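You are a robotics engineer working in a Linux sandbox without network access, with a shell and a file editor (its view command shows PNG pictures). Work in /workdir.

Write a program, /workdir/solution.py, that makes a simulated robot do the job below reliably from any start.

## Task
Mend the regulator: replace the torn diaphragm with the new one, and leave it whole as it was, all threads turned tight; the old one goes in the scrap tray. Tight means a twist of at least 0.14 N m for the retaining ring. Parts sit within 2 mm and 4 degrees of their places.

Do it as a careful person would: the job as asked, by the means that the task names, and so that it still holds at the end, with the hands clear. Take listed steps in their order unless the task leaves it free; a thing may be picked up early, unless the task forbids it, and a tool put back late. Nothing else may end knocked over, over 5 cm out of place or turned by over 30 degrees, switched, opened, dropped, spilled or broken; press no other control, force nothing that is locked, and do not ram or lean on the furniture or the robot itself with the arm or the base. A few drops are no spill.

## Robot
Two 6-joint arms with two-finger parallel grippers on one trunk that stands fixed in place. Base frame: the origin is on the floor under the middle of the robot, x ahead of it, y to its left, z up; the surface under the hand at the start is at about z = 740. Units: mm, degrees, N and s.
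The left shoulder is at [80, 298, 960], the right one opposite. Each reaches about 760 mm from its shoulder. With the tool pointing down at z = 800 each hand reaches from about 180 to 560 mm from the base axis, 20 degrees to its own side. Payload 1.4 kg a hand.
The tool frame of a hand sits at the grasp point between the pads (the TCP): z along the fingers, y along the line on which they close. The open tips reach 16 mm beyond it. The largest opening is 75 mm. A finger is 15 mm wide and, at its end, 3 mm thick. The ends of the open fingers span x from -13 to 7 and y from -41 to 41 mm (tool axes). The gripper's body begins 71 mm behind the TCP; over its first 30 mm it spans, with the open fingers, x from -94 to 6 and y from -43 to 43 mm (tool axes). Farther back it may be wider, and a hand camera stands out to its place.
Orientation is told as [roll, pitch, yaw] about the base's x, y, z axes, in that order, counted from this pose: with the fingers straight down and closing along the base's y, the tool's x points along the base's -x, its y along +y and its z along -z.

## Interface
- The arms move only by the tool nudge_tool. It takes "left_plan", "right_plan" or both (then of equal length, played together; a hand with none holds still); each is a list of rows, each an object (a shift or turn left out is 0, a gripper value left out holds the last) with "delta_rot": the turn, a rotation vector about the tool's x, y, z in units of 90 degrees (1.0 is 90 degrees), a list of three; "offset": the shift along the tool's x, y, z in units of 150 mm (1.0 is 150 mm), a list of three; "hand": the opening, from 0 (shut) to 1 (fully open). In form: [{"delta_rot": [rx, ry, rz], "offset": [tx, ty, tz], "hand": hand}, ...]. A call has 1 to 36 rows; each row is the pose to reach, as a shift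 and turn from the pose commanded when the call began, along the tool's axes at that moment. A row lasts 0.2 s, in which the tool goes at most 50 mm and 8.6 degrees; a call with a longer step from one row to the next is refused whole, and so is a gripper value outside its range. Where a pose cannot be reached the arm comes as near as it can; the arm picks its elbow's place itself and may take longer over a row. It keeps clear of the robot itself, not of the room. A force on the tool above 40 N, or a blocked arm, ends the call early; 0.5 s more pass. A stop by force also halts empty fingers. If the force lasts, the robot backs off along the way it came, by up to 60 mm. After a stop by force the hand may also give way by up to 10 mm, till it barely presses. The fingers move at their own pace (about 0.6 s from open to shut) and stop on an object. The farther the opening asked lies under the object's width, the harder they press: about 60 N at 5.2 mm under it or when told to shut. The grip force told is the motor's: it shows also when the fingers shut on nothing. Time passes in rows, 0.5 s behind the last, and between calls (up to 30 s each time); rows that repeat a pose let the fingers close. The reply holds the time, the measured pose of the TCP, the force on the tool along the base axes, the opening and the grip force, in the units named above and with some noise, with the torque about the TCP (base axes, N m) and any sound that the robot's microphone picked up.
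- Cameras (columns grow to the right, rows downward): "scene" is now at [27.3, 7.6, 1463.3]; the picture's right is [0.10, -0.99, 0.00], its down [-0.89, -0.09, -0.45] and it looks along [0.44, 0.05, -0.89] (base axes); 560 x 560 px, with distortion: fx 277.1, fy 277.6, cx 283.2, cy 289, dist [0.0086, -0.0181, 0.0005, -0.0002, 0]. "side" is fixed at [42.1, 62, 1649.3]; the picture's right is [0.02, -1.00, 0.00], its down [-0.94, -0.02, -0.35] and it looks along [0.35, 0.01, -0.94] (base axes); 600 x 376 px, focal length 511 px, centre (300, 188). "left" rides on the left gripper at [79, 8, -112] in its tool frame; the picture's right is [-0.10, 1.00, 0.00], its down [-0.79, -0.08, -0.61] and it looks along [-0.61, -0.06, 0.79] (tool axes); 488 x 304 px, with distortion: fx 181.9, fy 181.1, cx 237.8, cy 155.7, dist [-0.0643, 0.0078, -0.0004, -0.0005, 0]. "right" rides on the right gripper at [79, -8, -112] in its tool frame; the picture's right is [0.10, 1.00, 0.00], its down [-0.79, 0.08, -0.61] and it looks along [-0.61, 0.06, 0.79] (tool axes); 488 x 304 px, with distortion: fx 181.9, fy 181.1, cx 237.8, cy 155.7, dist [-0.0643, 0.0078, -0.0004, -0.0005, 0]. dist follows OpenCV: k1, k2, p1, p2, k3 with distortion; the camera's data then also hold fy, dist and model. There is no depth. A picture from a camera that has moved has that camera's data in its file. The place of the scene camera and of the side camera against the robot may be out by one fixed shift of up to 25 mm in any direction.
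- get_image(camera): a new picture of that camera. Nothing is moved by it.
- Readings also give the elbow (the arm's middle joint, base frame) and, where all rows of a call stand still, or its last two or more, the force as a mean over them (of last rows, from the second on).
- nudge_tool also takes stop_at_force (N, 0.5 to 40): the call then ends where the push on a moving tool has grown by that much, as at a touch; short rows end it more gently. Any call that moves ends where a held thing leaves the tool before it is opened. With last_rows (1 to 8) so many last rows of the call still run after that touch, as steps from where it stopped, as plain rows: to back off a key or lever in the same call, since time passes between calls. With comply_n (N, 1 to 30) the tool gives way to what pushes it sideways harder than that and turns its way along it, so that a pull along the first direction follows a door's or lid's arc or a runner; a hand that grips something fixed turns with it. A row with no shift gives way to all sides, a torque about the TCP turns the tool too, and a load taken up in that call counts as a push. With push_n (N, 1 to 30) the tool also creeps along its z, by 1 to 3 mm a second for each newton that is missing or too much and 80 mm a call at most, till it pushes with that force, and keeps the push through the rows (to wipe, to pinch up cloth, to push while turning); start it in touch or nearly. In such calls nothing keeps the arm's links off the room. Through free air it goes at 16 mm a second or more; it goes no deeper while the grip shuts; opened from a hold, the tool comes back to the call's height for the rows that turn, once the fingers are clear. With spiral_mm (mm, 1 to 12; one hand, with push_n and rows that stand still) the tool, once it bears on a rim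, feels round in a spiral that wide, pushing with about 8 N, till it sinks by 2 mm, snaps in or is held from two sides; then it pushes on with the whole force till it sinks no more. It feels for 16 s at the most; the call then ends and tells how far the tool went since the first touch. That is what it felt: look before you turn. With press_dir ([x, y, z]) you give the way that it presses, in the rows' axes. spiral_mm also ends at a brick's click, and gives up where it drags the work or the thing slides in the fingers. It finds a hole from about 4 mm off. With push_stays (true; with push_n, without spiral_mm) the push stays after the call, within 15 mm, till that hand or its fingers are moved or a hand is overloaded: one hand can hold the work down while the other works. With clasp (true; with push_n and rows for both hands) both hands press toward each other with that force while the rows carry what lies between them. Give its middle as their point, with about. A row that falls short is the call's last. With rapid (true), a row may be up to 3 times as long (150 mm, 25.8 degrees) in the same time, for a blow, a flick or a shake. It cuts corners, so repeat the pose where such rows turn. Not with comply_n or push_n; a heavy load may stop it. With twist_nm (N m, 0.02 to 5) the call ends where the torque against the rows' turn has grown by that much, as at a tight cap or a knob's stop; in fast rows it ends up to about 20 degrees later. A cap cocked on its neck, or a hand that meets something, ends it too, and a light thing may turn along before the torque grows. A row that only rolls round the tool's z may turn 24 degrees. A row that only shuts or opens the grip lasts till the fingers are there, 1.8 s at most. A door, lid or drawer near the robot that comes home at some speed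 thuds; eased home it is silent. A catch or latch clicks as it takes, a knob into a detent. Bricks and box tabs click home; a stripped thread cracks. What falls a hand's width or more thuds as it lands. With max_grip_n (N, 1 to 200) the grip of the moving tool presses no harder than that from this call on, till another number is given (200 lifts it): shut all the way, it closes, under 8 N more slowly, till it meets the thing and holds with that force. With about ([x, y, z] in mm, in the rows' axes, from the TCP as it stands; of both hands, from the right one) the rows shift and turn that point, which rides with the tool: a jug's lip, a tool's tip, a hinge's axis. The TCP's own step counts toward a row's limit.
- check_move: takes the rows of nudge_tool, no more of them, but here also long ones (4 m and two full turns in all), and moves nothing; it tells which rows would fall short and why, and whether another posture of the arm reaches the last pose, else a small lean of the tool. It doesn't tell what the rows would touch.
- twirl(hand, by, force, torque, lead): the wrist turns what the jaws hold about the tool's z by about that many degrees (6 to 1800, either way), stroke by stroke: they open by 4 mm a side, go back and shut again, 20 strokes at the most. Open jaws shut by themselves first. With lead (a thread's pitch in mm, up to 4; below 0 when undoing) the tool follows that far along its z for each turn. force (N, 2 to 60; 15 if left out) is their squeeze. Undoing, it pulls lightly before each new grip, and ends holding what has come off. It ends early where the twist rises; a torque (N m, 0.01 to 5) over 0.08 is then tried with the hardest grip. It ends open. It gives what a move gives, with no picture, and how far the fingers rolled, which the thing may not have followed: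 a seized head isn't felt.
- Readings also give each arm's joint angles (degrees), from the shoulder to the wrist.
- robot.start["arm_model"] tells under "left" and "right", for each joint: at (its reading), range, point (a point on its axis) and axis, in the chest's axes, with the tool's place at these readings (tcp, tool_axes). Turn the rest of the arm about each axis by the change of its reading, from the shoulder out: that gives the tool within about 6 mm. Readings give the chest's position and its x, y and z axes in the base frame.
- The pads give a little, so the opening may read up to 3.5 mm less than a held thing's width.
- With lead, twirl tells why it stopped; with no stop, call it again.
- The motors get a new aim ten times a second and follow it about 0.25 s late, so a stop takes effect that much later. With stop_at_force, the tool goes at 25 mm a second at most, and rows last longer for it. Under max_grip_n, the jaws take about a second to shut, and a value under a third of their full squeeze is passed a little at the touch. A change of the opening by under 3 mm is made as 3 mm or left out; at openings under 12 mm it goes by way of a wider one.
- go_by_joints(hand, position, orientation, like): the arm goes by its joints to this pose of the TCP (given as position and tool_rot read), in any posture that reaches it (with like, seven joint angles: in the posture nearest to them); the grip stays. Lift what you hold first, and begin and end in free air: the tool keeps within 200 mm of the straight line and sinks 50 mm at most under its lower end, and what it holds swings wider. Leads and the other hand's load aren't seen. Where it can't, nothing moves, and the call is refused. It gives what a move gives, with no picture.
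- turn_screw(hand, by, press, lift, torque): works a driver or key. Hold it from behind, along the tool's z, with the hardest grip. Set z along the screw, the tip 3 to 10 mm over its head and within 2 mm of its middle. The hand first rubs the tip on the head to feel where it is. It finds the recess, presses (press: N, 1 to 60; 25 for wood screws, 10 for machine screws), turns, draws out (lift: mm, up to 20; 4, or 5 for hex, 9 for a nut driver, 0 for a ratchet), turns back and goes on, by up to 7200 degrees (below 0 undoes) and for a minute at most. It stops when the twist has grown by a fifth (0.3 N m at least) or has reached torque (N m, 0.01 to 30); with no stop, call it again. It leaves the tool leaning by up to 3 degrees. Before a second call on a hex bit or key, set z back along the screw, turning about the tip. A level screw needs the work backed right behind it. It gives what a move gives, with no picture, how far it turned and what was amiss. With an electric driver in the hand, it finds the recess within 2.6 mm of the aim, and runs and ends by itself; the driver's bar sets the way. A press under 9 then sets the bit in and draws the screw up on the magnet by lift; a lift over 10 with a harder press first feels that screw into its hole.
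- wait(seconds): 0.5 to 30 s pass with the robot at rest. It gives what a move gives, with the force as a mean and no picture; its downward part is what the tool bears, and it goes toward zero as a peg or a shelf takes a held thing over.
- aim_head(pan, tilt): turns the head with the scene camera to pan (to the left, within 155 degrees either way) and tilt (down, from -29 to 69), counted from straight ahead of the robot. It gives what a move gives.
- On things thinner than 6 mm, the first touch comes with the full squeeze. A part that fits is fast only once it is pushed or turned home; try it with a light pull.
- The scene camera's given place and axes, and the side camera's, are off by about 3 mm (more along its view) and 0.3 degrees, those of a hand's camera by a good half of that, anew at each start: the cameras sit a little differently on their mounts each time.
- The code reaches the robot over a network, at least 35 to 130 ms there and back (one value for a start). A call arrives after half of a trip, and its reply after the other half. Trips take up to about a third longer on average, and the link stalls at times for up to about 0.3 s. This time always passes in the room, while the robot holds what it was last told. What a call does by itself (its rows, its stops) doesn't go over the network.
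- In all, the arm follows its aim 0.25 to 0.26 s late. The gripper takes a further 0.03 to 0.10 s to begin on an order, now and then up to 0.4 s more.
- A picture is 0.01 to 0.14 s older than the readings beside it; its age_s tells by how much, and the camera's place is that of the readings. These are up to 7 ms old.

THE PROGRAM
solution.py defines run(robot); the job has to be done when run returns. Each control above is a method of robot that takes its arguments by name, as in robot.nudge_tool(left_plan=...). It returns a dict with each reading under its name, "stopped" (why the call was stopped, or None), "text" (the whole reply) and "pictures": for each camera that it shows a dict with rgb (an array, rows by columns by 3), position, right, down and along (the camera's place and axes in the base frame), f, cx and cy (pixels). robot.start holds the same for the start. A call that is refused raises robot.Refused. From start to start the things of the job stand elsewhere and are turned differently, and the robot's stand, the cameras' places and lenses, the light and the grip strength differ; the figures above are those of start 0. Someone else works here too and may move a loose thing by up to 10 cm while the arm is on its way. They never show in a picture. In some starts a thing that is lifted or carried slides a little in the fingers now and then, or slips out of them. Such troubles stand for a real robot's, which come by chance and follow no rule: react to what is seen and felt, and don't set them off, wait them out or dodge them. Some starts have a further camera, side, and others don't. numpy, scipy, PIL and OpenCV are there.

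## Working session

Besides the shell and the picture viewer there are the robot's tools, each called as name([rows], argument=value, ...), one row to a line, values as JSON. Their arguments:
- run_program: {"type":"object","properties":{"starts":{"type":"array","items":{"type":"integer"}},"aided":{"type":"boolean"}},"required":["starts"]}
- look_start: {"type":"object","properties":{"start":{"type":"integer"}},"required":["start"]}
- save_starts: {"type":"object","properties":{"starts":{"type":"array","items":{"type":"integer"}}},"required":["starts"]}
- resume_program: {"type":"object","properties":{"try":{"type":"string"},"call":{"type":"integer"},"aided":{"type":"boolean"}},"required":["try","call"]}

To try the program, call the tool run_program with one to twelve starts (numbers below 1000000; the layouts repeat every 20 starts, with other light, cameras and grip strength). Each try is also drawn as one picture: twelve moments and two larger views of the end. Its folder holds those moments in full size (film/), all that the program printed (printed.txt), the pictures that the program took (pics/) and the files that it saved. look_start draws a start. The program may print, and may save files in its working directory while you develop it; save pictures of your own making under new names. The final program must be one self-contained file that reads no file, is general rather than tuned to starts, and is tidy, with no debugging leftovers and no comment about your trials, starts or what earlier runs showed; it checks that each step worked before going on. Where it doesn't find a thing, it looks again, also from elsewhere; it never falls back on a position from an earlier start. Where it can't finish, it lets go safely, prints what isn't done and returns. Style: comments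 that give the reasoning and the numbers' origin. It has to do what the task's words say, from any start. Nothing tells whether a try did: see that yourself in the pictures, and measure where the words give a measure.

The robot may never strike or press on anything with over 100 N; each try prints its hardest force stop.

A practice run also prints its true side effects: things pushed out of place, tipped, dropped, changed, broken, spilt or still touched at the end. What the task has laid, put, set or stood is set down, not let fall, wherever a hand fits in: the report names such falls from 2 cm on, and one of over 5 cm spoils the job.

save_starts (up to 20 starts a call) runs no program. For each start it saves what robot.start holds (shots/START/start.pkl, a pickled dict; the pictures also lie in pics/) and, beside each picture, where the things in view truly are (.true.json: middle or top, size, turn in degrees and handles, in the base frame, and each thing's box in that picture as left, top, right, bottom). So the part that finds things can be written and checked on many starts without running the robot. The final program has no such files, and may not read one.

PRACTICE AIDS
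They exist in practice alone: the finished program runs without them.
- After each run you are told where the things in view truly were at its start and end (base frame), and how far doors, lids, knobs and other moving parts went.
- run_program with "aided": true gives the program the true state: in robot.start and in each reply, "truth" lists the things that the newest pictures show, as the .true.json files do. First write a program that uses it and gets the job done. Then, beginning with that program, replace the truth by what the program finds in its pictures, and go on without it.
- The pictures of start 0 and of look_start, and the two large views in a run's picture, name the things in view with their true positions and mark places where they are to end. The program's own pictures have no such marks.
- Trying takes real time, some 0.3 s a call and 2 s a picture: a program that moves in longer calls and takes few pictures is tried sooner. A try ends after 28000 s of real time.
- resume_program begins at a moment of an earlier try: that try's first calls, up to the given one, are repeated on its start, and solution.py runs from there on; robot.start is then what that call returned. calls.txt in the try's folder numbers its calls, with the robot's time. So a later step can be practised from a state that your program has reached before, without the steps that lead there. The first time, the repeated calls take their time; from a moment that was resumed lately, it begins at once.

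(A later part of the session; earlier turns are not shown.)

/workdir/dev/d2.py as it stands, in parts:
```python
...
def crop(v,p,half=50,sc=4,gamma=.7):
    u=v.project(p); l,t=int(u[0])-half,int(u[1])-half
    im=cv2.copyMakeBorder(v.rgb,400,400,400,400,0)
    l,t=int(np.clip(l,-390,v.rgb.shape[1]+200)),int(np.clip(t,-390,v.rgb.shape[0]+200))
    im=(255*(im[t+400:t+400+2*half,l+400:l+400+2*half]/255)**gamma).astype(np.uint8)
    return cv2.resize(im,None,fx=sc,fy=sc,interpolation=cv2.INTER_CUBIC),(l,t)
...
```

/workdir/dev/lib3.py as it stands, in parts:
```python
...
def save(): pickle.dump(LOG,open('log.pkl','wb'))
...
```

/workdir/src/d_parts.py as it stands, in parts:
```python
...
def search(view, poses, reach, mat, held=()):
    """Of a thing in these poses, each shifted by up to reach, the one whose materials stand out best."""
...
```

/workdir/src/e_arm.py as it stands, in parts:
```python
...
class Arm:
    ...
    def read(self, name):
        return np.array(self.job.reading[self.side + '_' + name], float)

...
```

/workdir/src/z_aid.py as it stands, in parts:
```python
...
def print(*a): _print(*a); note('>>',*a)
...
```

run_program(starts=[118,119,120,121,122,123,124,125,126,127,128,129])

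```text
start 118: the program ran to its end; ended at 495 s after 405 calls; force stops 0; side effects: none; picture: runs/042_start118/film.png
truly, at the start (base frame, mm): new diaphragm middle [425.0, 55.0, 771.0], turned 90.0 degrees; purge cover middle [480.0, -80.0, 792.0], turned -90.0 degrees; retaining ring middle [480.0, -80.0, 785.0], turned -90.0 degrees; scrap top [510.0, -275.0, 755.0], turned -90.0 degrees; scrap tray middle [510.0, -275.0, 765.0], turned -90.0 degrees; regulator case middle [463.0, -82.0, 769.0], turned -90.0 degrees; regulator job board middle [455.0, -80.0, 752.0], turned -90.0 degrees
truly, at the end (base frame, mm): new diaphragm middle [481.0, -81.0, 785.0], turned 69.0 degrees; purge cover middle [481.0, -82.0, 792.0], turned -89.0 degrees; retaining ring middle [480.0, -81.0, 785.0], turned -80.0 degrees; torn diaphragm middle [512.0, -277.0, 761.0], turned -108.0 degrees; scrap top [510.0, -275.0, 755.0], turned -90.0 degrees; scrap tray middle [510.0, -275.0, 765.0], turned -90.0 degrees; regulator case middle [463.0, -83.0, 769.0], turned -91.0 degrees; regulator job board middle [455.0, -80.0, 752.0], turned -90.0 degrees; blue hose middle [603.0, -505.0, 744.0]
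Trouble: stopped in row 5 (right hand): the held thing left the tool; the commanded pose is now the measured one.
The regulator is mended and tight, and the torn diaphragm lies in the scrap tray.

start 119: the program ran to its end; ended at 420 s after 356 calls; force stops 0; side effects: none; picture: runs/042_start119/film.png
truly, at the start (base frame, mm): new diaphragm middle [275.0, 205.0, 771.0], turned 90.0 degrees; purge cover middle [330.0, 70.0, 792.0], turned -90.0 degrees; retaining ring middle [330.0, 70.0, 785.0], turned -90.0 degrees; scrap top [360.0, -125.0, 755.0], turned -90.0 degrees; scrap tray middle [360.0, -125.0, 765.0], turned -90.0 degrees; regulator case middle [313.0, 68.0, 769.0], turned -90.0 degrees; regulator job board middle [305.0, 70.0, 752.0], turned -90.0 degrees; regulator leaflet middle [616.0, 6.0, 873.0], turned -78.0 degrees; blue hose middle [452.0, -355.0, 744.0]
truly, at the end (base frame, mm): new diaphragm middle [330.0, 70.0, 785.0], turned 85.0 degrees; purge cover middle [329.0, 70.0, 792.0], turned -97.0 degrees; retaining ring middle [329.0, 70.0, 785.0], turned -77.0 degrees; torn diaphragm middle [362.0, -129.0, 761.0], turned -106.0 degrees; scrap top [360.0, -125.0, 755.0], turned -90.0 degrees; blue hose middle [452.0, -355.0, 744.0]; red hose middle [452.0, -473.0, 744.0]; scrap tray middle [360.0, -125.0, 765.0], turned -90.0 degrees; blue hose plug middle [558.0, -387.0, 747.0], turned -90.0 degrees; blue hose plug middle [558.0, -323.0, 747.0], turned -90.0 degrees; red hose plug middle [558.0, -441.0, 747.0], turned -90.0 degrees; regulator case middle [312.0, 68.0, 769.0], turned -90.0 degrees; red hose plug middle [558.0, -505.0, 747.0], turned -90.0 degrees; regulator job board middle [305.0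, 70.0, 752.0], turned -90.0 degrees; green hose plug middle [558.0, -559.0, 747.0], turned -90.0 degrees
The regulator is mended and tight, and the torn diaphragm lies in the scrap tray.

start 120: the program ran to its end; ended at 406 s after 335 calls; force stops 0; side effects: none; picture: runs/042_start120/film.png
truly, at the start (base frame, mm): new diaphragm middle [325.0, 205.0, 771.0], turned 90.0 degrees; purge cover middle [380.0, 70.0, 792.0], turned -90.0 degrees; retaining ring middle [380.0, 70.0, 785.0], turned -90.0 degrees; scrap top [410.0, -125.0, 755.0], turned -90.0 degrees; scrap tray middle [410.0, -125.0, 765.0], turned -90.0 degrees; regulator case middle [363.0, 68.0, 769.0], turned -90.0 degrees; regulator job board middle [355.0, 70.0, 752.0], turned -90.0 degrees; blue hose middle [502.0, -355.0, 744.0]; regulator leaflet middle [645.0, 73.0, 873.0], turned -94.0 degrees; blue hose plug middle [608.0, -323.0, 747.0], turned -90.0 degrees
truly, at the end (base frame, mm): new diaphragm middle [377.0, 69.0, 785.0], turned 58.0 degrees; purge cover middle [377.0, 69.0, 792.0], turned -95.0 degrees; retaining ring middle [377.0, 70.0, 785.0], turned -106.0 degrees; torn diaphragm middle [416.0, -128.0, 761.0], turned -104.0 degrees; scrap top [410.0, -125.0, 755.0], turned -90.0 degrees; blue hose middle [502.0, -355.0, 744.0]; red hose middle [502.0, -473.0, 744.0]; scrap tray middle [410.0, -125.0, 765.0], turned -90.0 degrees; regulator case middle [360.0, 68.0, 769.0], turned -92.0 degrees; regulator job board middle [355.0, 70.0, 752.0], turned -90.0 degrees; blue hose plug middle [608.0, -387.0, 747.0], turned -90.0 degrees; blue hose plug middle [608.0, -323.0, 747.0], turned -90.0 degrees; red hose plug middle [608.0, -441.0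, 747.0], turned -90.0 degrees; red hose plug middle [608.0, -505.0, 747.0], turned -90.0 degrees; green hose plug middle [608.0, -559.0, 747.0], turned -90.0 degrees
The regulator is mended and tight, and the torn diaphragm lies in the scrap tray.

start 121: the program ran to its end; ended at 426 s after 349 calls; force stops 0; side effects: none; picture: runs/042_start121/film.png
truly, at the start (base frame, mm): new diaphragm middle [375.0, 155.0, 771.0], turned 90.0 degrees; purge cover middle [430.0, 20.0, 792.0], turned -90.0 degrees; retaining ring middle [430.0, 20.0, 785.0], turned -90.0 degrees; scrap top [460.0, -175.0, 755.0], turned -90.0 degrees; regulator case middle [413.0, 18.0, 769.0], turned -90.0 degrees; scrap tray middle [460.0, -175.0, 765.0], turned -90.0 degrees; regulator job board middle [405.0, 20.0, 752.0], turned -90.0 degrees; regulator leaflet middle [690.0, -54.0, 873.0], turned -87.0 degrees; blue hose middle [552.0, -405.0, 744.0]
truly, at the end (base frame, mm): new diaphragm middle [430.0, 17.0, 785.0], turned 57.0 degrees; purge cover middle [430.0, 18.0, 792.0], turned -96.0 degrees; retaining ring middle [430.0, 17.0, 785.0], turned -87.0 degrees; torn diaphragm middle [463.0, -178.0, 761.0], turned -104.0 degrees; scrap top [460.0, -175.0, 755.0], turned -90.0 degrees; scrap tray middle [460.0, -175.0, 765.0], turned -90.0 degrees; blue hose middle [552.0, -405.0, 744.0]; red hose middle [552.0, -523.0, 744.0]; blue hose plug middle [658.0, -373.0, 747.0], turned -90.0 degrees; blue hose plug middle [658.0, -437.0, 747.0], turned -90.0 degrees; regulator case middle [413.0, 16.0, 769.0], turned -92.0 degrees; regulator job board middle [405.0, 20.0, 752.0], turned -90.0 degrees; red hose plug middle [658.0, -491.0, 747.0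], turned -90.0 degrees
The regulator is mended and tight, and the torn diaphragm lies in the scrap tray.

start 122: the program ran to its end; ended at 443 s after 356 calls; force stops 0; side effects: none; picture: runs/042_start122/film.png
truly, at the start (base frame, mm): new diaphragm middle [275.0, 205.0, 771.0], turned 90.0 degrees; purge cover middle [330.0, 70.0, 792.0], turned -90.0 degrees; retaining ring middle [330.0, 70.0, 785.0], turned -90.0 degrees; scrap top [360.0, -125.0, 755.0], turned -90.0 degrees; scrap tray middle [360.0, -125.0, 765.0], turned -90.0 degrees; regulator case middle [313.0, 68.0, 769.0], turned -90.0 degrees; regulator job board middle [305.0, 70.0, 752.0], turned -90.0 degrees; regulator leaflet middle [606.0, 87.0, 873.0], turned -96.0 degrees; blue hose middle [452.0, -355.0, 744.0]
truly, at the end (base frame, mm): new diaphragm middle [329.0, 68.0, 785.0], turned 77.0 degrees; purge cover middle [328.0, 69.0, 792.0], turned -90.0 degrees; retaining ring middle [328.0, 69.0, 785.0], turned -88.0 degrees; torn diaphragm middle [360.0, -130.0, 761.0], turned -108.0 degrees; scrap top [360.0, -125.0, 755.0], turned -90.0 degrees; blue hose middle [452.0, -355.0, 744.0]; red hose middle [452.0, -473.0, 744.0]; scrap tray middle [360.0, -125.0, 765.0], turned -90.0 degrees; blue hose plug middle [557.0, -387.0, 747.0], turned -90.0 degrees; blue hose plug middle [557.0, -323.0, 747.0], turned -90.0 degrees; red hose plug middle [557.0, -441.0, 747.0], turned -90.0 degrees; red hose plug middle [557.0, -505.0, 747.0], turned -90.0 degrees; regulator case middle [311.0, 66.0, 769.0], turned -91.0 degrees; regulator job board middle [305.0, 70.0, 752.0], turned -90.0 degrees; green hose plug middle [557.0, -559.0, 747.0], turned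 -90.0 degrees; regulator leaflet middle [606.0, 87.0, 873.0], turned -96.0 degrees
The regulator is mended and tight, and the torn diaphragm lies in the scrap tray.

start 123: the program ran to its end; ended at 533 s after 435 calls; force stops 0; side effects: none; picture: runs/042_start123/film.png
truly, at the start (base frame, mm): new diaphragm middle [375.0, 155.0, 771.0], turned 90.0 degrees; purge cover middle [430.0, 20.0, 792.0], turned -90.0 degrees; retaining ring middle [430.0, 20.0, 785.0], turned -90.0 degrees; scrap top [460.0, -175.0, 755.0], turned -90.0 degrees; regulator case middle [413.0, 18.0, 769.0], turned -90.0 degrees; scrap tray middle [460.0, -175.0, 765.0], turned -90.0 degrees; regulator job board middle [405.0, 20.0, 752.0], turned -90.0 degrees; regulator leaflet middle [671.0, -79.0, 873.0], turned -92.0 degrees; blue hose middle [552.0, -405.0, 744.0]
truly, at the end (base frame, mm): new diaphragm middle [430.0, 21.0, 785.0], turned 62.0 degrees; purge cover middle [430.0, 21.0, 792.0], turned -134.0 degrees; retaining ring middle [430.0, 22.0, 785.0], turned -88.0 degrees; torn diaphragm middle [465.0, -181.0, 761.0], turned -107.0 degrees; scrap top [460.0, -175.0, 755.0], turned -90.0 degrees; scrap tray middle [460.0, -175.0, 765.0], turned -90.0 degrees; blue hose middle [552.0, -405.0, 744.0]; red hose middle [552.0, -523.0, 744.0]; regulator case middle [413.0, 20.0, 769.0], turned -92.0 degrees; regulator job board middle [405.0, 20.0, 752.0], turned -90.0 degrees; blue hose plug middle [658.0, -373.0, 747.0], turned -90.0 degrees; blue hose plug middle [658.0, -437.0, 747.0], turned -90.0 degrees; red hose plug middle [658.0, -491.0, 747.0], turned -90.0 degrees
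Trouble: the purge cover does not lie as it should.
The regulator is mended and tight, and the torn diaphragm lies in the scrap tray.

start 124: the program ran to its end; ended at 521 s after 426 calls; force stops 0; side effects: none; picture: runs/042_start124/film.png
truly, at the start (base frame, mm): new diaphragm middle [425.0, 105.0, 771.0], turned 90.0 degrees; purge cover middle [480.0, -30.0, 792.0], turned -90.0 degrees; retaining ring middle [480.0, -30.0, 785.0], turned -90.0 degrees; scrap top [510.0, -225.0, 755.0], turned -90.0 degrees; regulator case middle [463.0, -32.0, 769.0], turned -90.0 degrees; regulator job board middle [455.0, -30.0, 752.0], turned -90.0 degrees; scrap tray middle [510.0, -225.0, 765.0], turned -90.0 degrees
truly, at the end (base frame, mm): new diaphragm middle [482.0, -30.0, 785.0], turned 32.0 degrees; purge cover middle [482.0, -31.0, 792.0], turned -96.0 degrees; retaining ring middle [482.0, -31.0, 785.0], turned -88.0 degrees; torn diaphragm middle [514.0, -229.0, 761.0], turned -73.0 degrees; scrap top [510.0, -225.0, 755.0], turned -90.0 degrees; scrap tray middle [510.0, -225.0, 765.0], turned -90.0 degrees; blue hose middle [602.0, -455.0, 744.0]; red hose middle [602.0, -573.0, 744.0]; regulator case middle [465.0, -33.0, 769.0], turned -91.0 degrees; regulator job board middle [455.0, -30.0, 752.0], turned -90.0 degrees
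Trouble: the case turns with the retaining ring.
The regulator is mended and tight, and the torn diaphragm lies in the scrap tray.

start 125: the program ran to its end; ended at 459 s after 367 calls; force stops 0; side effects: none; picture: runs/042_start125/film.png
truly, at the start (base frame, mm): new diaphragm middle [425.0, 155.0, 771.0], turned 90.0 degrees; purge cover middle [480.0, 20.0, 792.0], turned -90.0 degrees; retaining ring middle [480.0, 20.0, 785.0], turned -90.0 degrees; scrap top [510.0, -175.0, 755.0], turned -90.0 degrees; regulator case middle [463.0, 18.0, 769.0], turned -90.0 degrees; regulator job board middle [455.0, 20.0, 752.0], turned -90.0 degrees; scrap tray middle [510.0, -175.0, 765.0], turned -90.0 degrees
truly, at the end (base frame, mm): new diaphragm middle [479.0, 18.0, 785.0], turned 58.0 degrees; purge cover middle [479.0, 18.0, 792.0], turned -94.0 degrees; retaining ring middle [479.0, 18.0, 785.0], turned -84.0 degrees; torn diaphragm middle [516.0, -176.0, 761.0], turned -99.0 degrees; scrap top [510.0, -175.0, 755.0], turned -90.0 degrees; scrap tray middle [510.0, -175.0, 765.0], turned -90.0 degrees; blue hose middle [602.0, -405.0, 744.0]; red hose middle [602.0, -523.0, 744.0]; regulator case middle [462.0, 16.0, 769.0], turned -93.0 degrees; regulator job board middle [455.0, 20.0, 752.0], turned -90.0 degrees
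The regulator is mended and tight, and the torn diaphragm lies in the scrap tray.

start 126: the program ran to its end; ended at 448 s after 383 calls; force stops 0; side effects: none; picture: runs/042_start126/film.png
truly, at the start (base frame, mm): new diaphragm middle [325.0, 105.0, 771.0], turned 90.0 degrees; purge cover middle [380.0, -30.0, 792.0], turned -90.0 degrees; retaining ring middle [380.0, -30.0, 785.0], turned -90.0 degrees; scrap top [410.0, -225.0, 755.0], turned -90.0 degrees; scrap tray middle [410.0, -225.0, 765.0], turned -90.0 degrees; regulator case middle [363.0, -32.0, 769.0], turned -90.0 degrees; regulator job board middle [355.0, -30.0, 752.0], turned -90.0 degrees; regulator leaflet middle [641.0, -131.0, 873.0], turned -86.0 degrees; blue hose middle [502.0, -455.0, 744.0]; blue hose plug middle [607.0, -423.0, 747.0], turned -90.0 degrees; blue hose plug middle [607.0, -487.0, 747.0], turned -90.0 degrees; red hose middle [502.0, -573.0, 744.0]
truly, at the end (base frame, mm): new diaphragm middle [380.0, -33.0, 785.0], turned 67.0 degrees; purge cover middle [380.0, -34.0, 792.0], turned -88.0 degrees; retaining ring middle [380.0, -33.0, 785.0], turned -71.0 degrees; torn diaphragm middle [413.0, -227.0, 761.0], turned -108.0 degrees; scrap top [410.0, -225.0, 755.0], turned -90.0 degrees; scrap tray middle [410.0, -225.0, 765.0], turned -90.0 degrees; blue hose middle [502.0, -455.0, 744.0]; red hose middle [502.0, -573.0, 744.0]; blue hose plug middle [607.0, -423.0, 747.0], turned -90.0 degrees; regulator case middle [363.0, -36.0, 769.0], turned -91.0 degrees; blue hose plug middle [607.0, -487.0, 747.0], turned -90.0 degrees; regulator job board middle [355.0, -30.0, 752.0], turned -90.0 degrees; red hose plug middle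 [607.0, -541.0, 747.0], turned -90.0 degrees; regulator leaflet middle [641.0, -131.0, 873.0], turned -86.0 degrees
The regulator is mended and tight, and the torn diaphragm lies in the scrap tray.

start 127: the program ran to its end; ended at 464 s after 394 calls; force stops 0; side effects: none; picture: runs/042_start127/film.png
truly, at the start (base frame, mm): new diaphragm middle [275.0, 105.0, 771.0], turned 90.0 degrees; purge cover middle [330.0, -30.0, 792.0], turned -90.0 degrees; retaining ring middle [330.0, -30.0, 785.0], turned -90.0 degrees; scrap top [360.0, -225.0, 755.0], turned -90.0 degrees; scrap tray middle [360.0, -225.0, 765.0], turned -90.0 degrees; regulator case middle [313.0, -32.0, 769.0], turned -90.0 degrees; regulator job board middle [305.0, -30.0, 752.0], turned -90.0 degrees; regulator leaflet middle [621.0, -65.0, 873.0], turned -84.0 degrees; blue hose middle [452.0, -455.0, 744.0]; blue hose plug middle [558.0, -423.0, 747.0], turned -90.0 degrees
truly, at the end (base frame, mm): new diaphragm middle [331.0, -34.0, 785.0], turned 67.0 degrees; purge cover middle [332.0, -35.0, 792.0], turned -86.0 degrees; retaining ring middle [331.0, -34.0, 785.0], turned -84.0 degrees; torn diaphragm middle [364.0, -228.0, 761.0], turned -113.0 degrees; scrap top [360.0, -225.0, 755.0], turned -90.0 degrees; scrap tray middle [360.0, -225.0, 765.0], turned -90.0 degrees; blue hose middle [452.0, -455.0, 744.0]; red hose middle [452.0, -573.0, 744.0]; blue hose plug middle [558.0, -423.0, 747.0], turned -90.0 degrees; blue hose plug middle [558.0, -487.0, 747.0], turned -90.0 degrees; regulator case middle [314.0, -37.0, 769.0], turned -91.0 degrees; regulator job board middle [305.0, -30.0, 752.0], turned -90.0 degrees; red hose plug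 middle [558.0, -605.0, 747.0], turned -90.0 degrees; green hose plug middle [558.0, -659.0, 747.0], turned -90.0 degrees
The regulator is mended and tight, and the torn diaphragm lies in the scrap tray.

start 128: the program ran to its end; ended at 415 s after 355 calls; force stops 0; side effects: none; picture: runs/042_start128/film.png
truly, at the start (base frame, mm): new diaphragm middle [325.0, 255.0, 771.0], turned 90.0 degrees; purge cover middle [380.0, 120.0, 792.0], turned -90.0 degrees; retaining ring middle [380.0, 120.0, 785.0], turned -90.0 degrees; scrap top [410.0, -75.0, 755.0], turned -90.0 degrees; regulator case middle [363.0, 118.0, 769.0], turned -90.0 degrees; scrap tray middle [410.0, -75.0, 765.0], turned -90.0 degrees; regulator job board middle [355.0, 120.0, 752.0], turned -90.0 degrees; regulator leaflet middle [623.0, 91.0, 873.0], turned -92.0 degrees; blue hose middle [502.0, -305.0, 744.0]
truly, at the end (base frame, mm): new diaphragm middle [378.0, 118.0, 785.0], turned 60.0 degrees; purge cover middle [378.0, 119.0, 792.0], turned -95.0 degrees; retaining ring middle [378.0, 119.0, 785.0], turned -83.0 degrees; torn diaphragm middle [410.0, -71.0, 761.0], turned -101.0 degrees; scrap top [410.0, -75.0, 755.0], turned -90.0 degrees; red hose middle [502.0, -423.0, 744.0]; blue hose middle [502.0, -305.0, 744.0]; regulator case middle [361.0, 117.0, 769.0], turned -93.0 degrees; regulator job board middle [355.0, 120.0, 752.0], turned -90.0 degrees; red hose plug middle [608.0, -391.0, 747.0], turned -90.0 degrees; blue hose plug middle [608.0, -337.0, 747.0], turned -90.0 degrees; scrap tray middle [410.0, -75.0, 765.0], turned -90.0 degrees; red hose plug middle [608.0, -455.0, 747.0], turned -90.0 degrees; blue hose plug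 middle [608.0, -273.0, 747.0], turned -90.0 degrees; green hose plug middle [608.0, -509.0, 747.0], turned -90.0 degrees; regulator leaflet middle [623.0, 91.0, 873.0], turned -92.0 degrees
The regulator is mended and tight, and the torn diaphragm lies in the scrap tray.

start 129: the program ran to its end; ended at 498 s after 394 calls; force stops 0; side effects: none; picture: runs/042_start129/film.png
truly, at the start (base frame, mm): new diaphragm middle [425.0, 205.0, 771.0], turned 90.0 degrees; purge cover middle [480.0, 70.0, 792.0], turned -90.0 degrees; retaining ring middle [480.0, 70.0, 785.0], turned -90.0 degrees; scrap top [510.0, -125.0, 755.0], turned -90.0 degrees; regulator case middle [463.0, 68.0, 769.0], turned -90.0 degrees; regulator job board middle [455.0, 70.0, 752.0], turned -90.0 degrees; scrap tray middle [510.0, -125.0, 765.0], turned -90.0 degrees; regulator leaflet middle [720.0, 112.0, 873.0], turned -88.0 degrees
truly, at the end (base frame, mm): new diaphragm middle [476.0, 68.0, 785.0], turned 64.0 degrees; purge cover middle [476.0, 67.0, 792.0], turned -90.0 degrees; retaining ring middle [477.0, 67.0, 785.0], turned -87.0 degrees; torn diaphragm middle [515.0, -130.0, 761.0], turned -101.0 degrees; scrap top [510.0, -125.0, 755.0], turned -90.0 degrees; blue hose middle [602.0, -355.0, 744.0]; red hose middle [602.0, -473.0, 744.0]; regulator case middle [460.0, 65.0, 769.0], turned -90.0 degrees; scrap tray middle [510.0, -125.0, 765.0], turned -90.0 degrees; regulator job board middle [455.0, 70.0, 752.0], turned -90.0 degrees
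The regulator is mended and tight, and the torn diaphragm lies in the scrap tray.
```

```bash
cd /workdir; cat > tmp/strip.py <<'E'
import sys,glob,json
from PIL import Image, ImageDraw
run,a,b=sys.argv[1],int(sys.argv[2]),int(sys.argv[3])
fs=[f for f in sorted(glob.glob('runs/%s/pics/*.png'%run)) if ('left' in f or 'right' in f) and '000_' not in f][a:b]
c=6; W=Image.new('RGB',(300*c,230*((len(fs)+c-1)//c)))
for i,f in enumerate(fs):
    im=Image.open(f).convert('RGB').crop((90,0,390,230)); ImageDraw.Draw(im).text((3,3),'%d %s'%(a+i,f.split('/')[-1][:-4]),fill='red'); W.paste(im,(300*(i%c),230*(i//c)))
W.save('tmp/strip_%s.png'%run)
E
python tmp/strip.py 042_start124 4 22; python tmp/strip.py 042_start123 38 56; grep -l "case turns" runs/03*/printed.txt; ls runs/03[0-9]_start*/printed.txt | wc -l
```

```text
62
```

View /workdir/tmp/strip_042_start124.png

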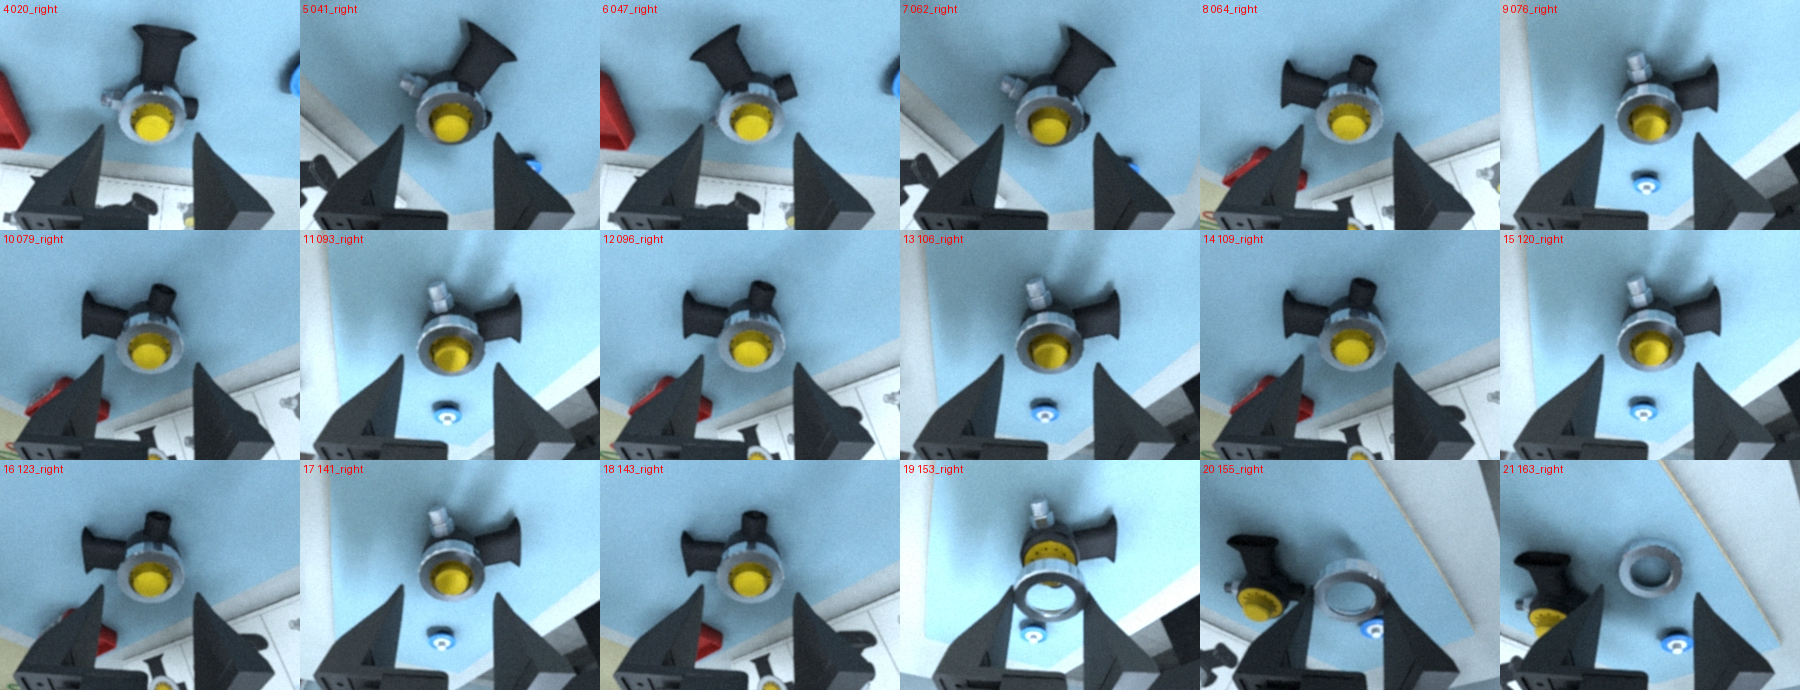

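View /workdir/tmp/strip_042_start123.png

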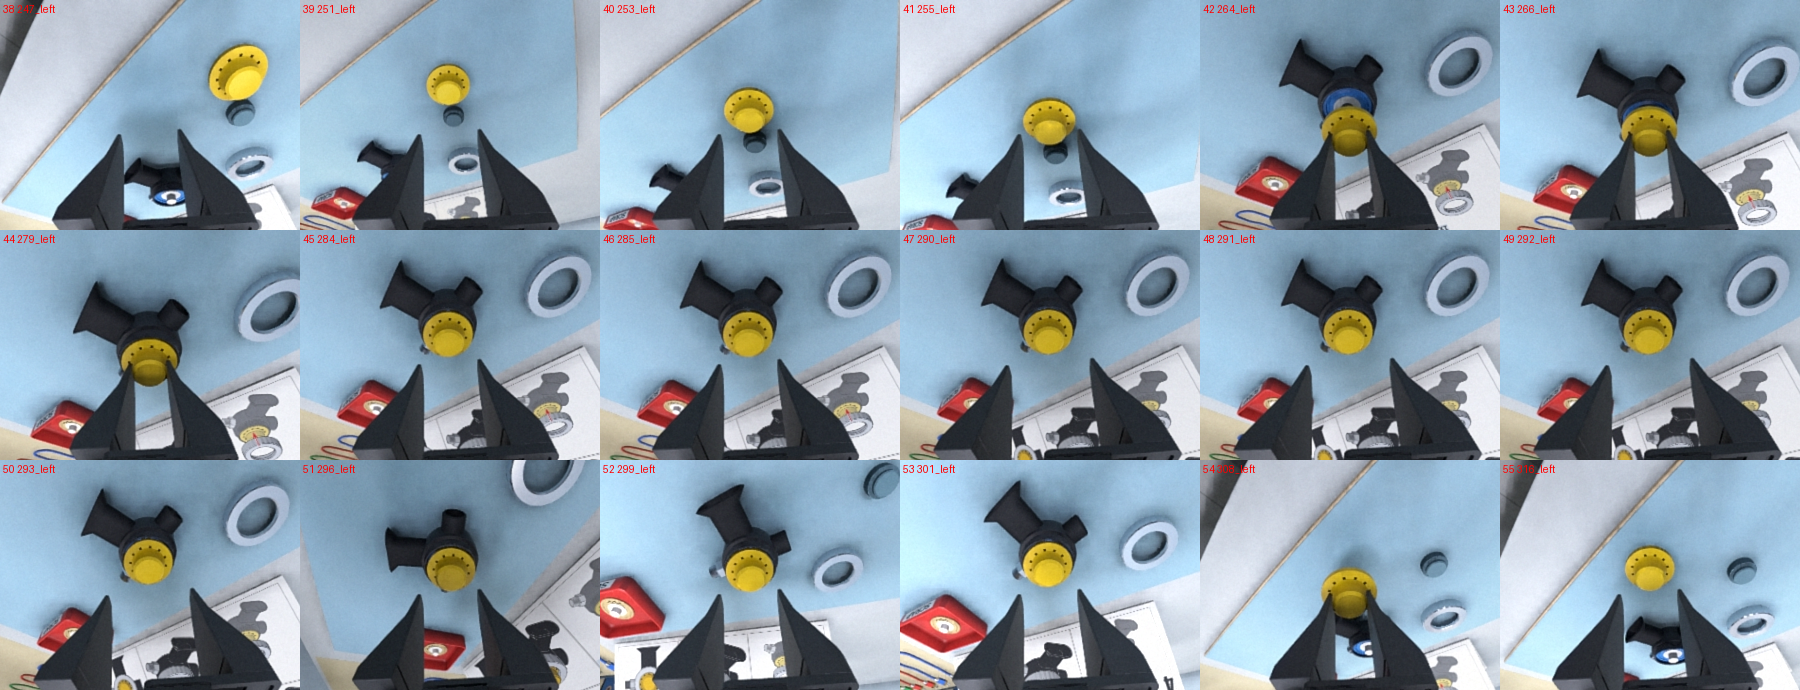

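```bash
cd /workdir; cat tmp/rel.py | head -40; python - <<'E'
import glob,re,numpy as np
rows=[];first=[]
for f in sorted(glob.glob('runs/03[0-79]_start*/notes.txt')+glob.glob('runs/04[01]_start*/notes.txt')):
    T=open(f).read()
    a=T.split('STROKE')[0]
    p=re.findall(r'push 27.*F \[([^\]]*)\] Tz (\S+)',a); m=re.search(r'STROKE (\S+) drag (\S+)',T)
    if m and p: first.append((float(m[2]),f[5:-10],[float(x[0].split()[2]) for x in p],[x[1] for x in p]))
    if 'screw the' not in T or 'set the regulator' not in T: continue
    b=T.split('screw the')[1].split('set the regulator')[0]
    last=b.split('grasp ring')[-1]
    p=re.findall(r'push 27.*F \[([^\]]*)\] Tz (\S+)',last); m=re.search(r'STROKE (\S+) drag (\S+)',last)
    if p and m: rows.append((max(float(x[1]) for x in p),f[5:-10],[x[1] for x in p][-7:],[round(float(x[0].split()[2])) for x in p][-3:],m[1],m[2]))
print(len(rows),np.percentile([r[0] for r in rows],[0,5,25,50,75,100]))
for r in sorted(rows)[:8]: print(r)
print(len(first),np.percentile([r[0] for r in first],[0,25,50,75,90,100]))
for r in sorted(first)[-8:]: print(r)
E
```

```text
import sys; sys.path.insert(0,'/workdir/dev')
from d2 import *
for f in sorted(glob.glob('/workdir/runs/0[23]*/log.pkl')):
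    r=f.split('/')[-2]
    try: L=load(r)
    except Exception as x: continue
    rels=[]
    for e in L[1:]:
        if not e.get('truth') or not e.get('bench'): continue
        t,c=true_of(e['truth'],'ring'),true_of(e['truth'],'case')
        if t and c and 'screw' in e['step'] or t and c and 'straight' in e['step']:
            rels.append((round(wrap(t[1]-c[1])),int(t[0][2]),e['held'],e['step'][-6:]))
    on=[x for x in rels if x[1] in (781,782) and not x[2]]
    if on and rels[-1][1]==778:
        print(r,[x[0] for x in on[:3]],rels[-1][0],'total',900+wrap(on[0][0]-rels[-1][0]-900))
29 [0.21  0.224 0.25  0.26  0.28  0.33 ]
(0.21, '036_start91', ['0.05', '0.06', '0.04', '0.12', '0.18', '0.21', '0.20'], [25, 26, 24], '-75', '0.32')
(0.22, '037_start105', ['-0.01', '0.03', '0.10', '0.10', '0.17', '0.21', '0.22'], [23, 23, 23], '-86', '0.35')
(0.23, '036_start86', ['-0.06', '0.17', '0.16', '0.23', '0.18', '0.22', '0.21'], [22, 23, 22], '-64', '1.00')
(0.23, '036_start87', ['0.00', '0.03', '0.06', '0.07', '0.19', '0.23', '0.21'], [24, 26, 25], '-64', '0.47')
(0.23, '037_start102', ['0.01', '0.03', '0.04', '0.06', '0.15', '0.21', '0.23'], [23, 24, 25], '-74', '0.34')
(0.23, '037_start94', ['0.01', '-0.02', '0.05', '0.10', '0.18', '0.21', '0.23'], [24, 24, 24], '-74', '0.37')
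(0.24, '036_start93', ['0.03', '0.01', '0.04', '0.03', '0.13', '0.24', '0.22'], [24, 24, 23], '-64', '0.29')
(0.25, '037_start103', ['-0.05', '0.03', '0.02', '0.10', '0.05', '0.25', '0.25'], [24, 24, 25], '-64', '0.27')
40 [0.01  0.02  0.03  0.05  0.061 0.24 ]
(0.05, '041_start108', [29.0, 26.8], ['0.05', '-0.01'])
(0.06, '033_start71', [26.4, 27.3], ['-0.04', '-0.07'])
(0.06, '037_start102', [28.9, 24.9], ['-0.02', '-0.09'])
(0.06, '037_start95', [26.7, 26.6], ['-0.05', '0.01'])
(0.07, '036_start90', [27.5, 29.8], ['-0.01', '-0.01'])
(0.08, '037_start94', [27.3, 25.9], ['0.01', '-0.07'])
(0.08, '037_start96', [29.1, 27.3], ['-0.03', '-0.09'])
(0.24, '037_start104', [23.8, 24.6], ['0.04', '-0.05'])
```

```bash
cd /workdir; sed -i "s#0\[23\]\*#0[34][15679]*#" tmp/rel.py; python tmp/rel.py 2>&1 | awk '{print $1,$NF}' | tr '\n' ';'; echo; cat src/z_break.py; grep -l BREAK runs/*/notes.txt | head; sed -n '/screw the/,$p' runs/036_start91/notes.txt | tail -32 | cut -c1-150
```

```text
031_start64 901;031_start65 901;031_start66 901;031_start67 900;035_start82 902;036_start86 902;036_start87 902;036_start89 900;036_start90 900;036_start91 900;036_start92 901;036_start93 901;037_start100 901;037_start101 900;037_start102 901;037_start103 901;037_start104 901;037_start105 901;037_start94 901;037_start95 901;037_start96 902;037_start97 901;037_start98 901;037_start99 900;039_start109 900;041_start107 901;041_start108 900;041_start111 901;041_start114 901;


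_Job2=Job
class Job(_Job2):
    def brk(j,tag):
        b=j.bench
        start,lean,turn=j.grasp_ring(60); arm=j.arm; (point,R),cy=arm.at(),b.case_yaw(); j.go(point,down(start,lean),push=27); T=[]
        t,c=true_of(j.truth,'ring'),true_of(j.truth,'case'); rel0=wrap(t[1]-c[1])
        for a in range(3,52,3):
            j.go(point,down(start+a,lean),push=27,hold=2); T.append(-arm.read('wrist_torque')[2])
        turned=wrap(yaw_of(arm.at()[1])-yaw_of(R)); j.release_ring(); dr=wrap(b.case_yaw()-cy); b.undone+=turned-dr
        t,c=true_of(j.truth,'ring'),true_of(j.truth,'case')
        _print(tag,'T',np.round(np.array(T)*100).astype(int),'turned %.0f dragged %.0f'%(turned,dr),'rel',rel0,wrap(t[1]-c[1]))
    def steps(s):
        st=super().steps()
        return st[:1]+[('b',lambda: s.brk('first'))]+st[1:2]+st[6:8]+[('b',lambda: s.brk('mine'))]
  STROKE -171 drag 0.02 undone 405 true rel 67.0
   #66 see case OK 0.81 [488.6 -39.9 751. ] 4 err [ 1.4 -1.2  0. ] tilt 0 yawerr 0 edges 158
  grasp ring   t391 right [488.2 -39.4 789.5] aim [-0.4  0.5 -0.4] yaw 118 F [-2.  -0.6  0.2] Tz -0.03 w 57.8 56.6
  push 10      t392 right [487.  -38.5 788.4] aim [-1.2  0.9 -1.1] yaw 118 F [ 2.8  0.8 10.5] Tz 0.08 w 57.8 57.1
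  push 10      t395 right [488.3 -41.7 787.1] aim [ 0.1 -2.3 -2.4] yaw -54 F [-4.2 -2.1  9.4] Tz 0.07 w 57.8 57.1
   #67 see case OK 0.92 [487.1 -38.4 751. ] 2 err [-0.2  0.6  0. ] tilt 0 yawerr -0 edges 138
  STROKE -172 drag 0.01 undone 234 true rel -105.0
   #68 see case OK 0.82 [488.6 -40.4 751. ] 4 err [ 1.3 -1.4  0. ] tilt 0 yawerr 1 edges 158
  grasp ring   t407 right [487.4 -39.6 788.7] aim [-1.2  0.8 -0.6] yaw 119 F [-0.6 -0.8  1.3] Tz 0.01 w 57.8 57.0
  push 10      t408 right [485.8 -39.4 787.5] aim [-1.5  0.2 -1.2] yaw 118 F [-1.2 -0.9  8.6] Tz 0.00 w 57.8 57.1
  push 10      t412 right [488.  -40.8 787. ] aim [ 0.6 -1.2 -1.7] yaw -55 F [-0.5 -0.1 10.1] Tz 0.04 w 57.8 56.6
   #69 see case OK 0.93 [484.6 -39.7 751. ] -0 err [-0.7  0.7  0. ] tilt 0 yawerr -1 edges 136
  STROKE -174 drag 0.02 undone 64 true rel 82.0
   #70 see case OK 0.81 [485.8 -41.2 751. ] 2 err [ 0.5 -0.8  0. ] tilt 0 yawerr 1 edges 158
  grasp ring   t424 right [485.4 -40.8 787.3] aim [-0.4  0.4 -1.2] yaw 119 F [ 0.8 -0.4 -0.5] Tz -0.02 w 57.4 56.8
  push 27      t426 right [481.5 -42.5 782.4] aim [-3.9 -1.7 -5. ] yaw 119 F [-0.8  0.4 26.5] Tz 0.02 w 57.4 56.4
  push 27      t428 right [481.6 -42.4 782.4] aim [-3.9 -1.7 -4.9] yaw 108 F [ 0.1  1.  25.5] Tz 0.05 w 57.4 56.6
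  push 27      t429 right [482.1 -42.8 782.1] aim [-3.3 -2.  -5.2] yaw 98 F [ 0.2 -0.5 24.4] Tz 0.06 w 57.4 56.8
  push 27      t431 right [482.4 -42.6 781.9] aim [-3.  -1.8 -5.4] yaw 87 F [-0.6 -0.4 24.8] Tz 0.04 w 57.4 56.8
  push 27      t433 right [482.5 -42.8 781.8] aim [-2.9 -2.  -5.5] yaw 76 F [-0.1  0.7 25.3] Tz 0.12 w 57.4 56.8
  push 27      t434 right [483.1 -42.8 781.8] aim [-2.4 -2.  -5.5] yaw 66 F [ 0.2 -0.3 24.8] Tz 0.18 w 57.4 56.6
  push 27      t436 right [484.3 -41.8 781.4] aim [-1.2 -1.  -5.9] yaw 55 F [ 0.4  0.1 25.7] Tz 0.21 w 57.1 56.1
  push 27      t437 right [485.7 -41.1 781.1] aim [ 0.3 -0.3 -6.2] yaw 45 F [ 0.7 -0.1 23.6] Tz 0.20 w 57.1 56.0
   #71 see case OK 0.89 [487.1 -40.7 751. ] -21 err [ 0.3 -2.2  0. ] tilt 0 yawerr 2 edges 157
  STROKE -75 drag 0.32 undone 13 true rel 31.0
STEP 442.0 set the regulator straight
   #72 see case OK 0.88 [487.3 -39.9 751. ] -22 err [ 0.6 -1.5  0. ] tilt 0 yawerr 1 edges 96
  grasp ring   t448 right [487.2 -39.6 788.9] aim [-0.2  0.4  0.6] yaw 21 F [-0.7  0.3  0.8] Tz 0.00 w 57.1 57.1
  push 2       t454 right [487.3 -36.  789. ] aim [-0.3  0.8  0.1] yaw 42 F [ 0.9 -0.2  2.6] Tz 0.01 w 57.1 56.7
   #73 see case OK 0.86 [488.3 -38.2 751. ] -1 err [-0.1 -1.   0. ] tilt 0 yawerr 1 edges 159
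STEP 458.2 take the hands away
>> The regulator is mended and tight, and the torn diaphragm lies in the scrap tray.
```

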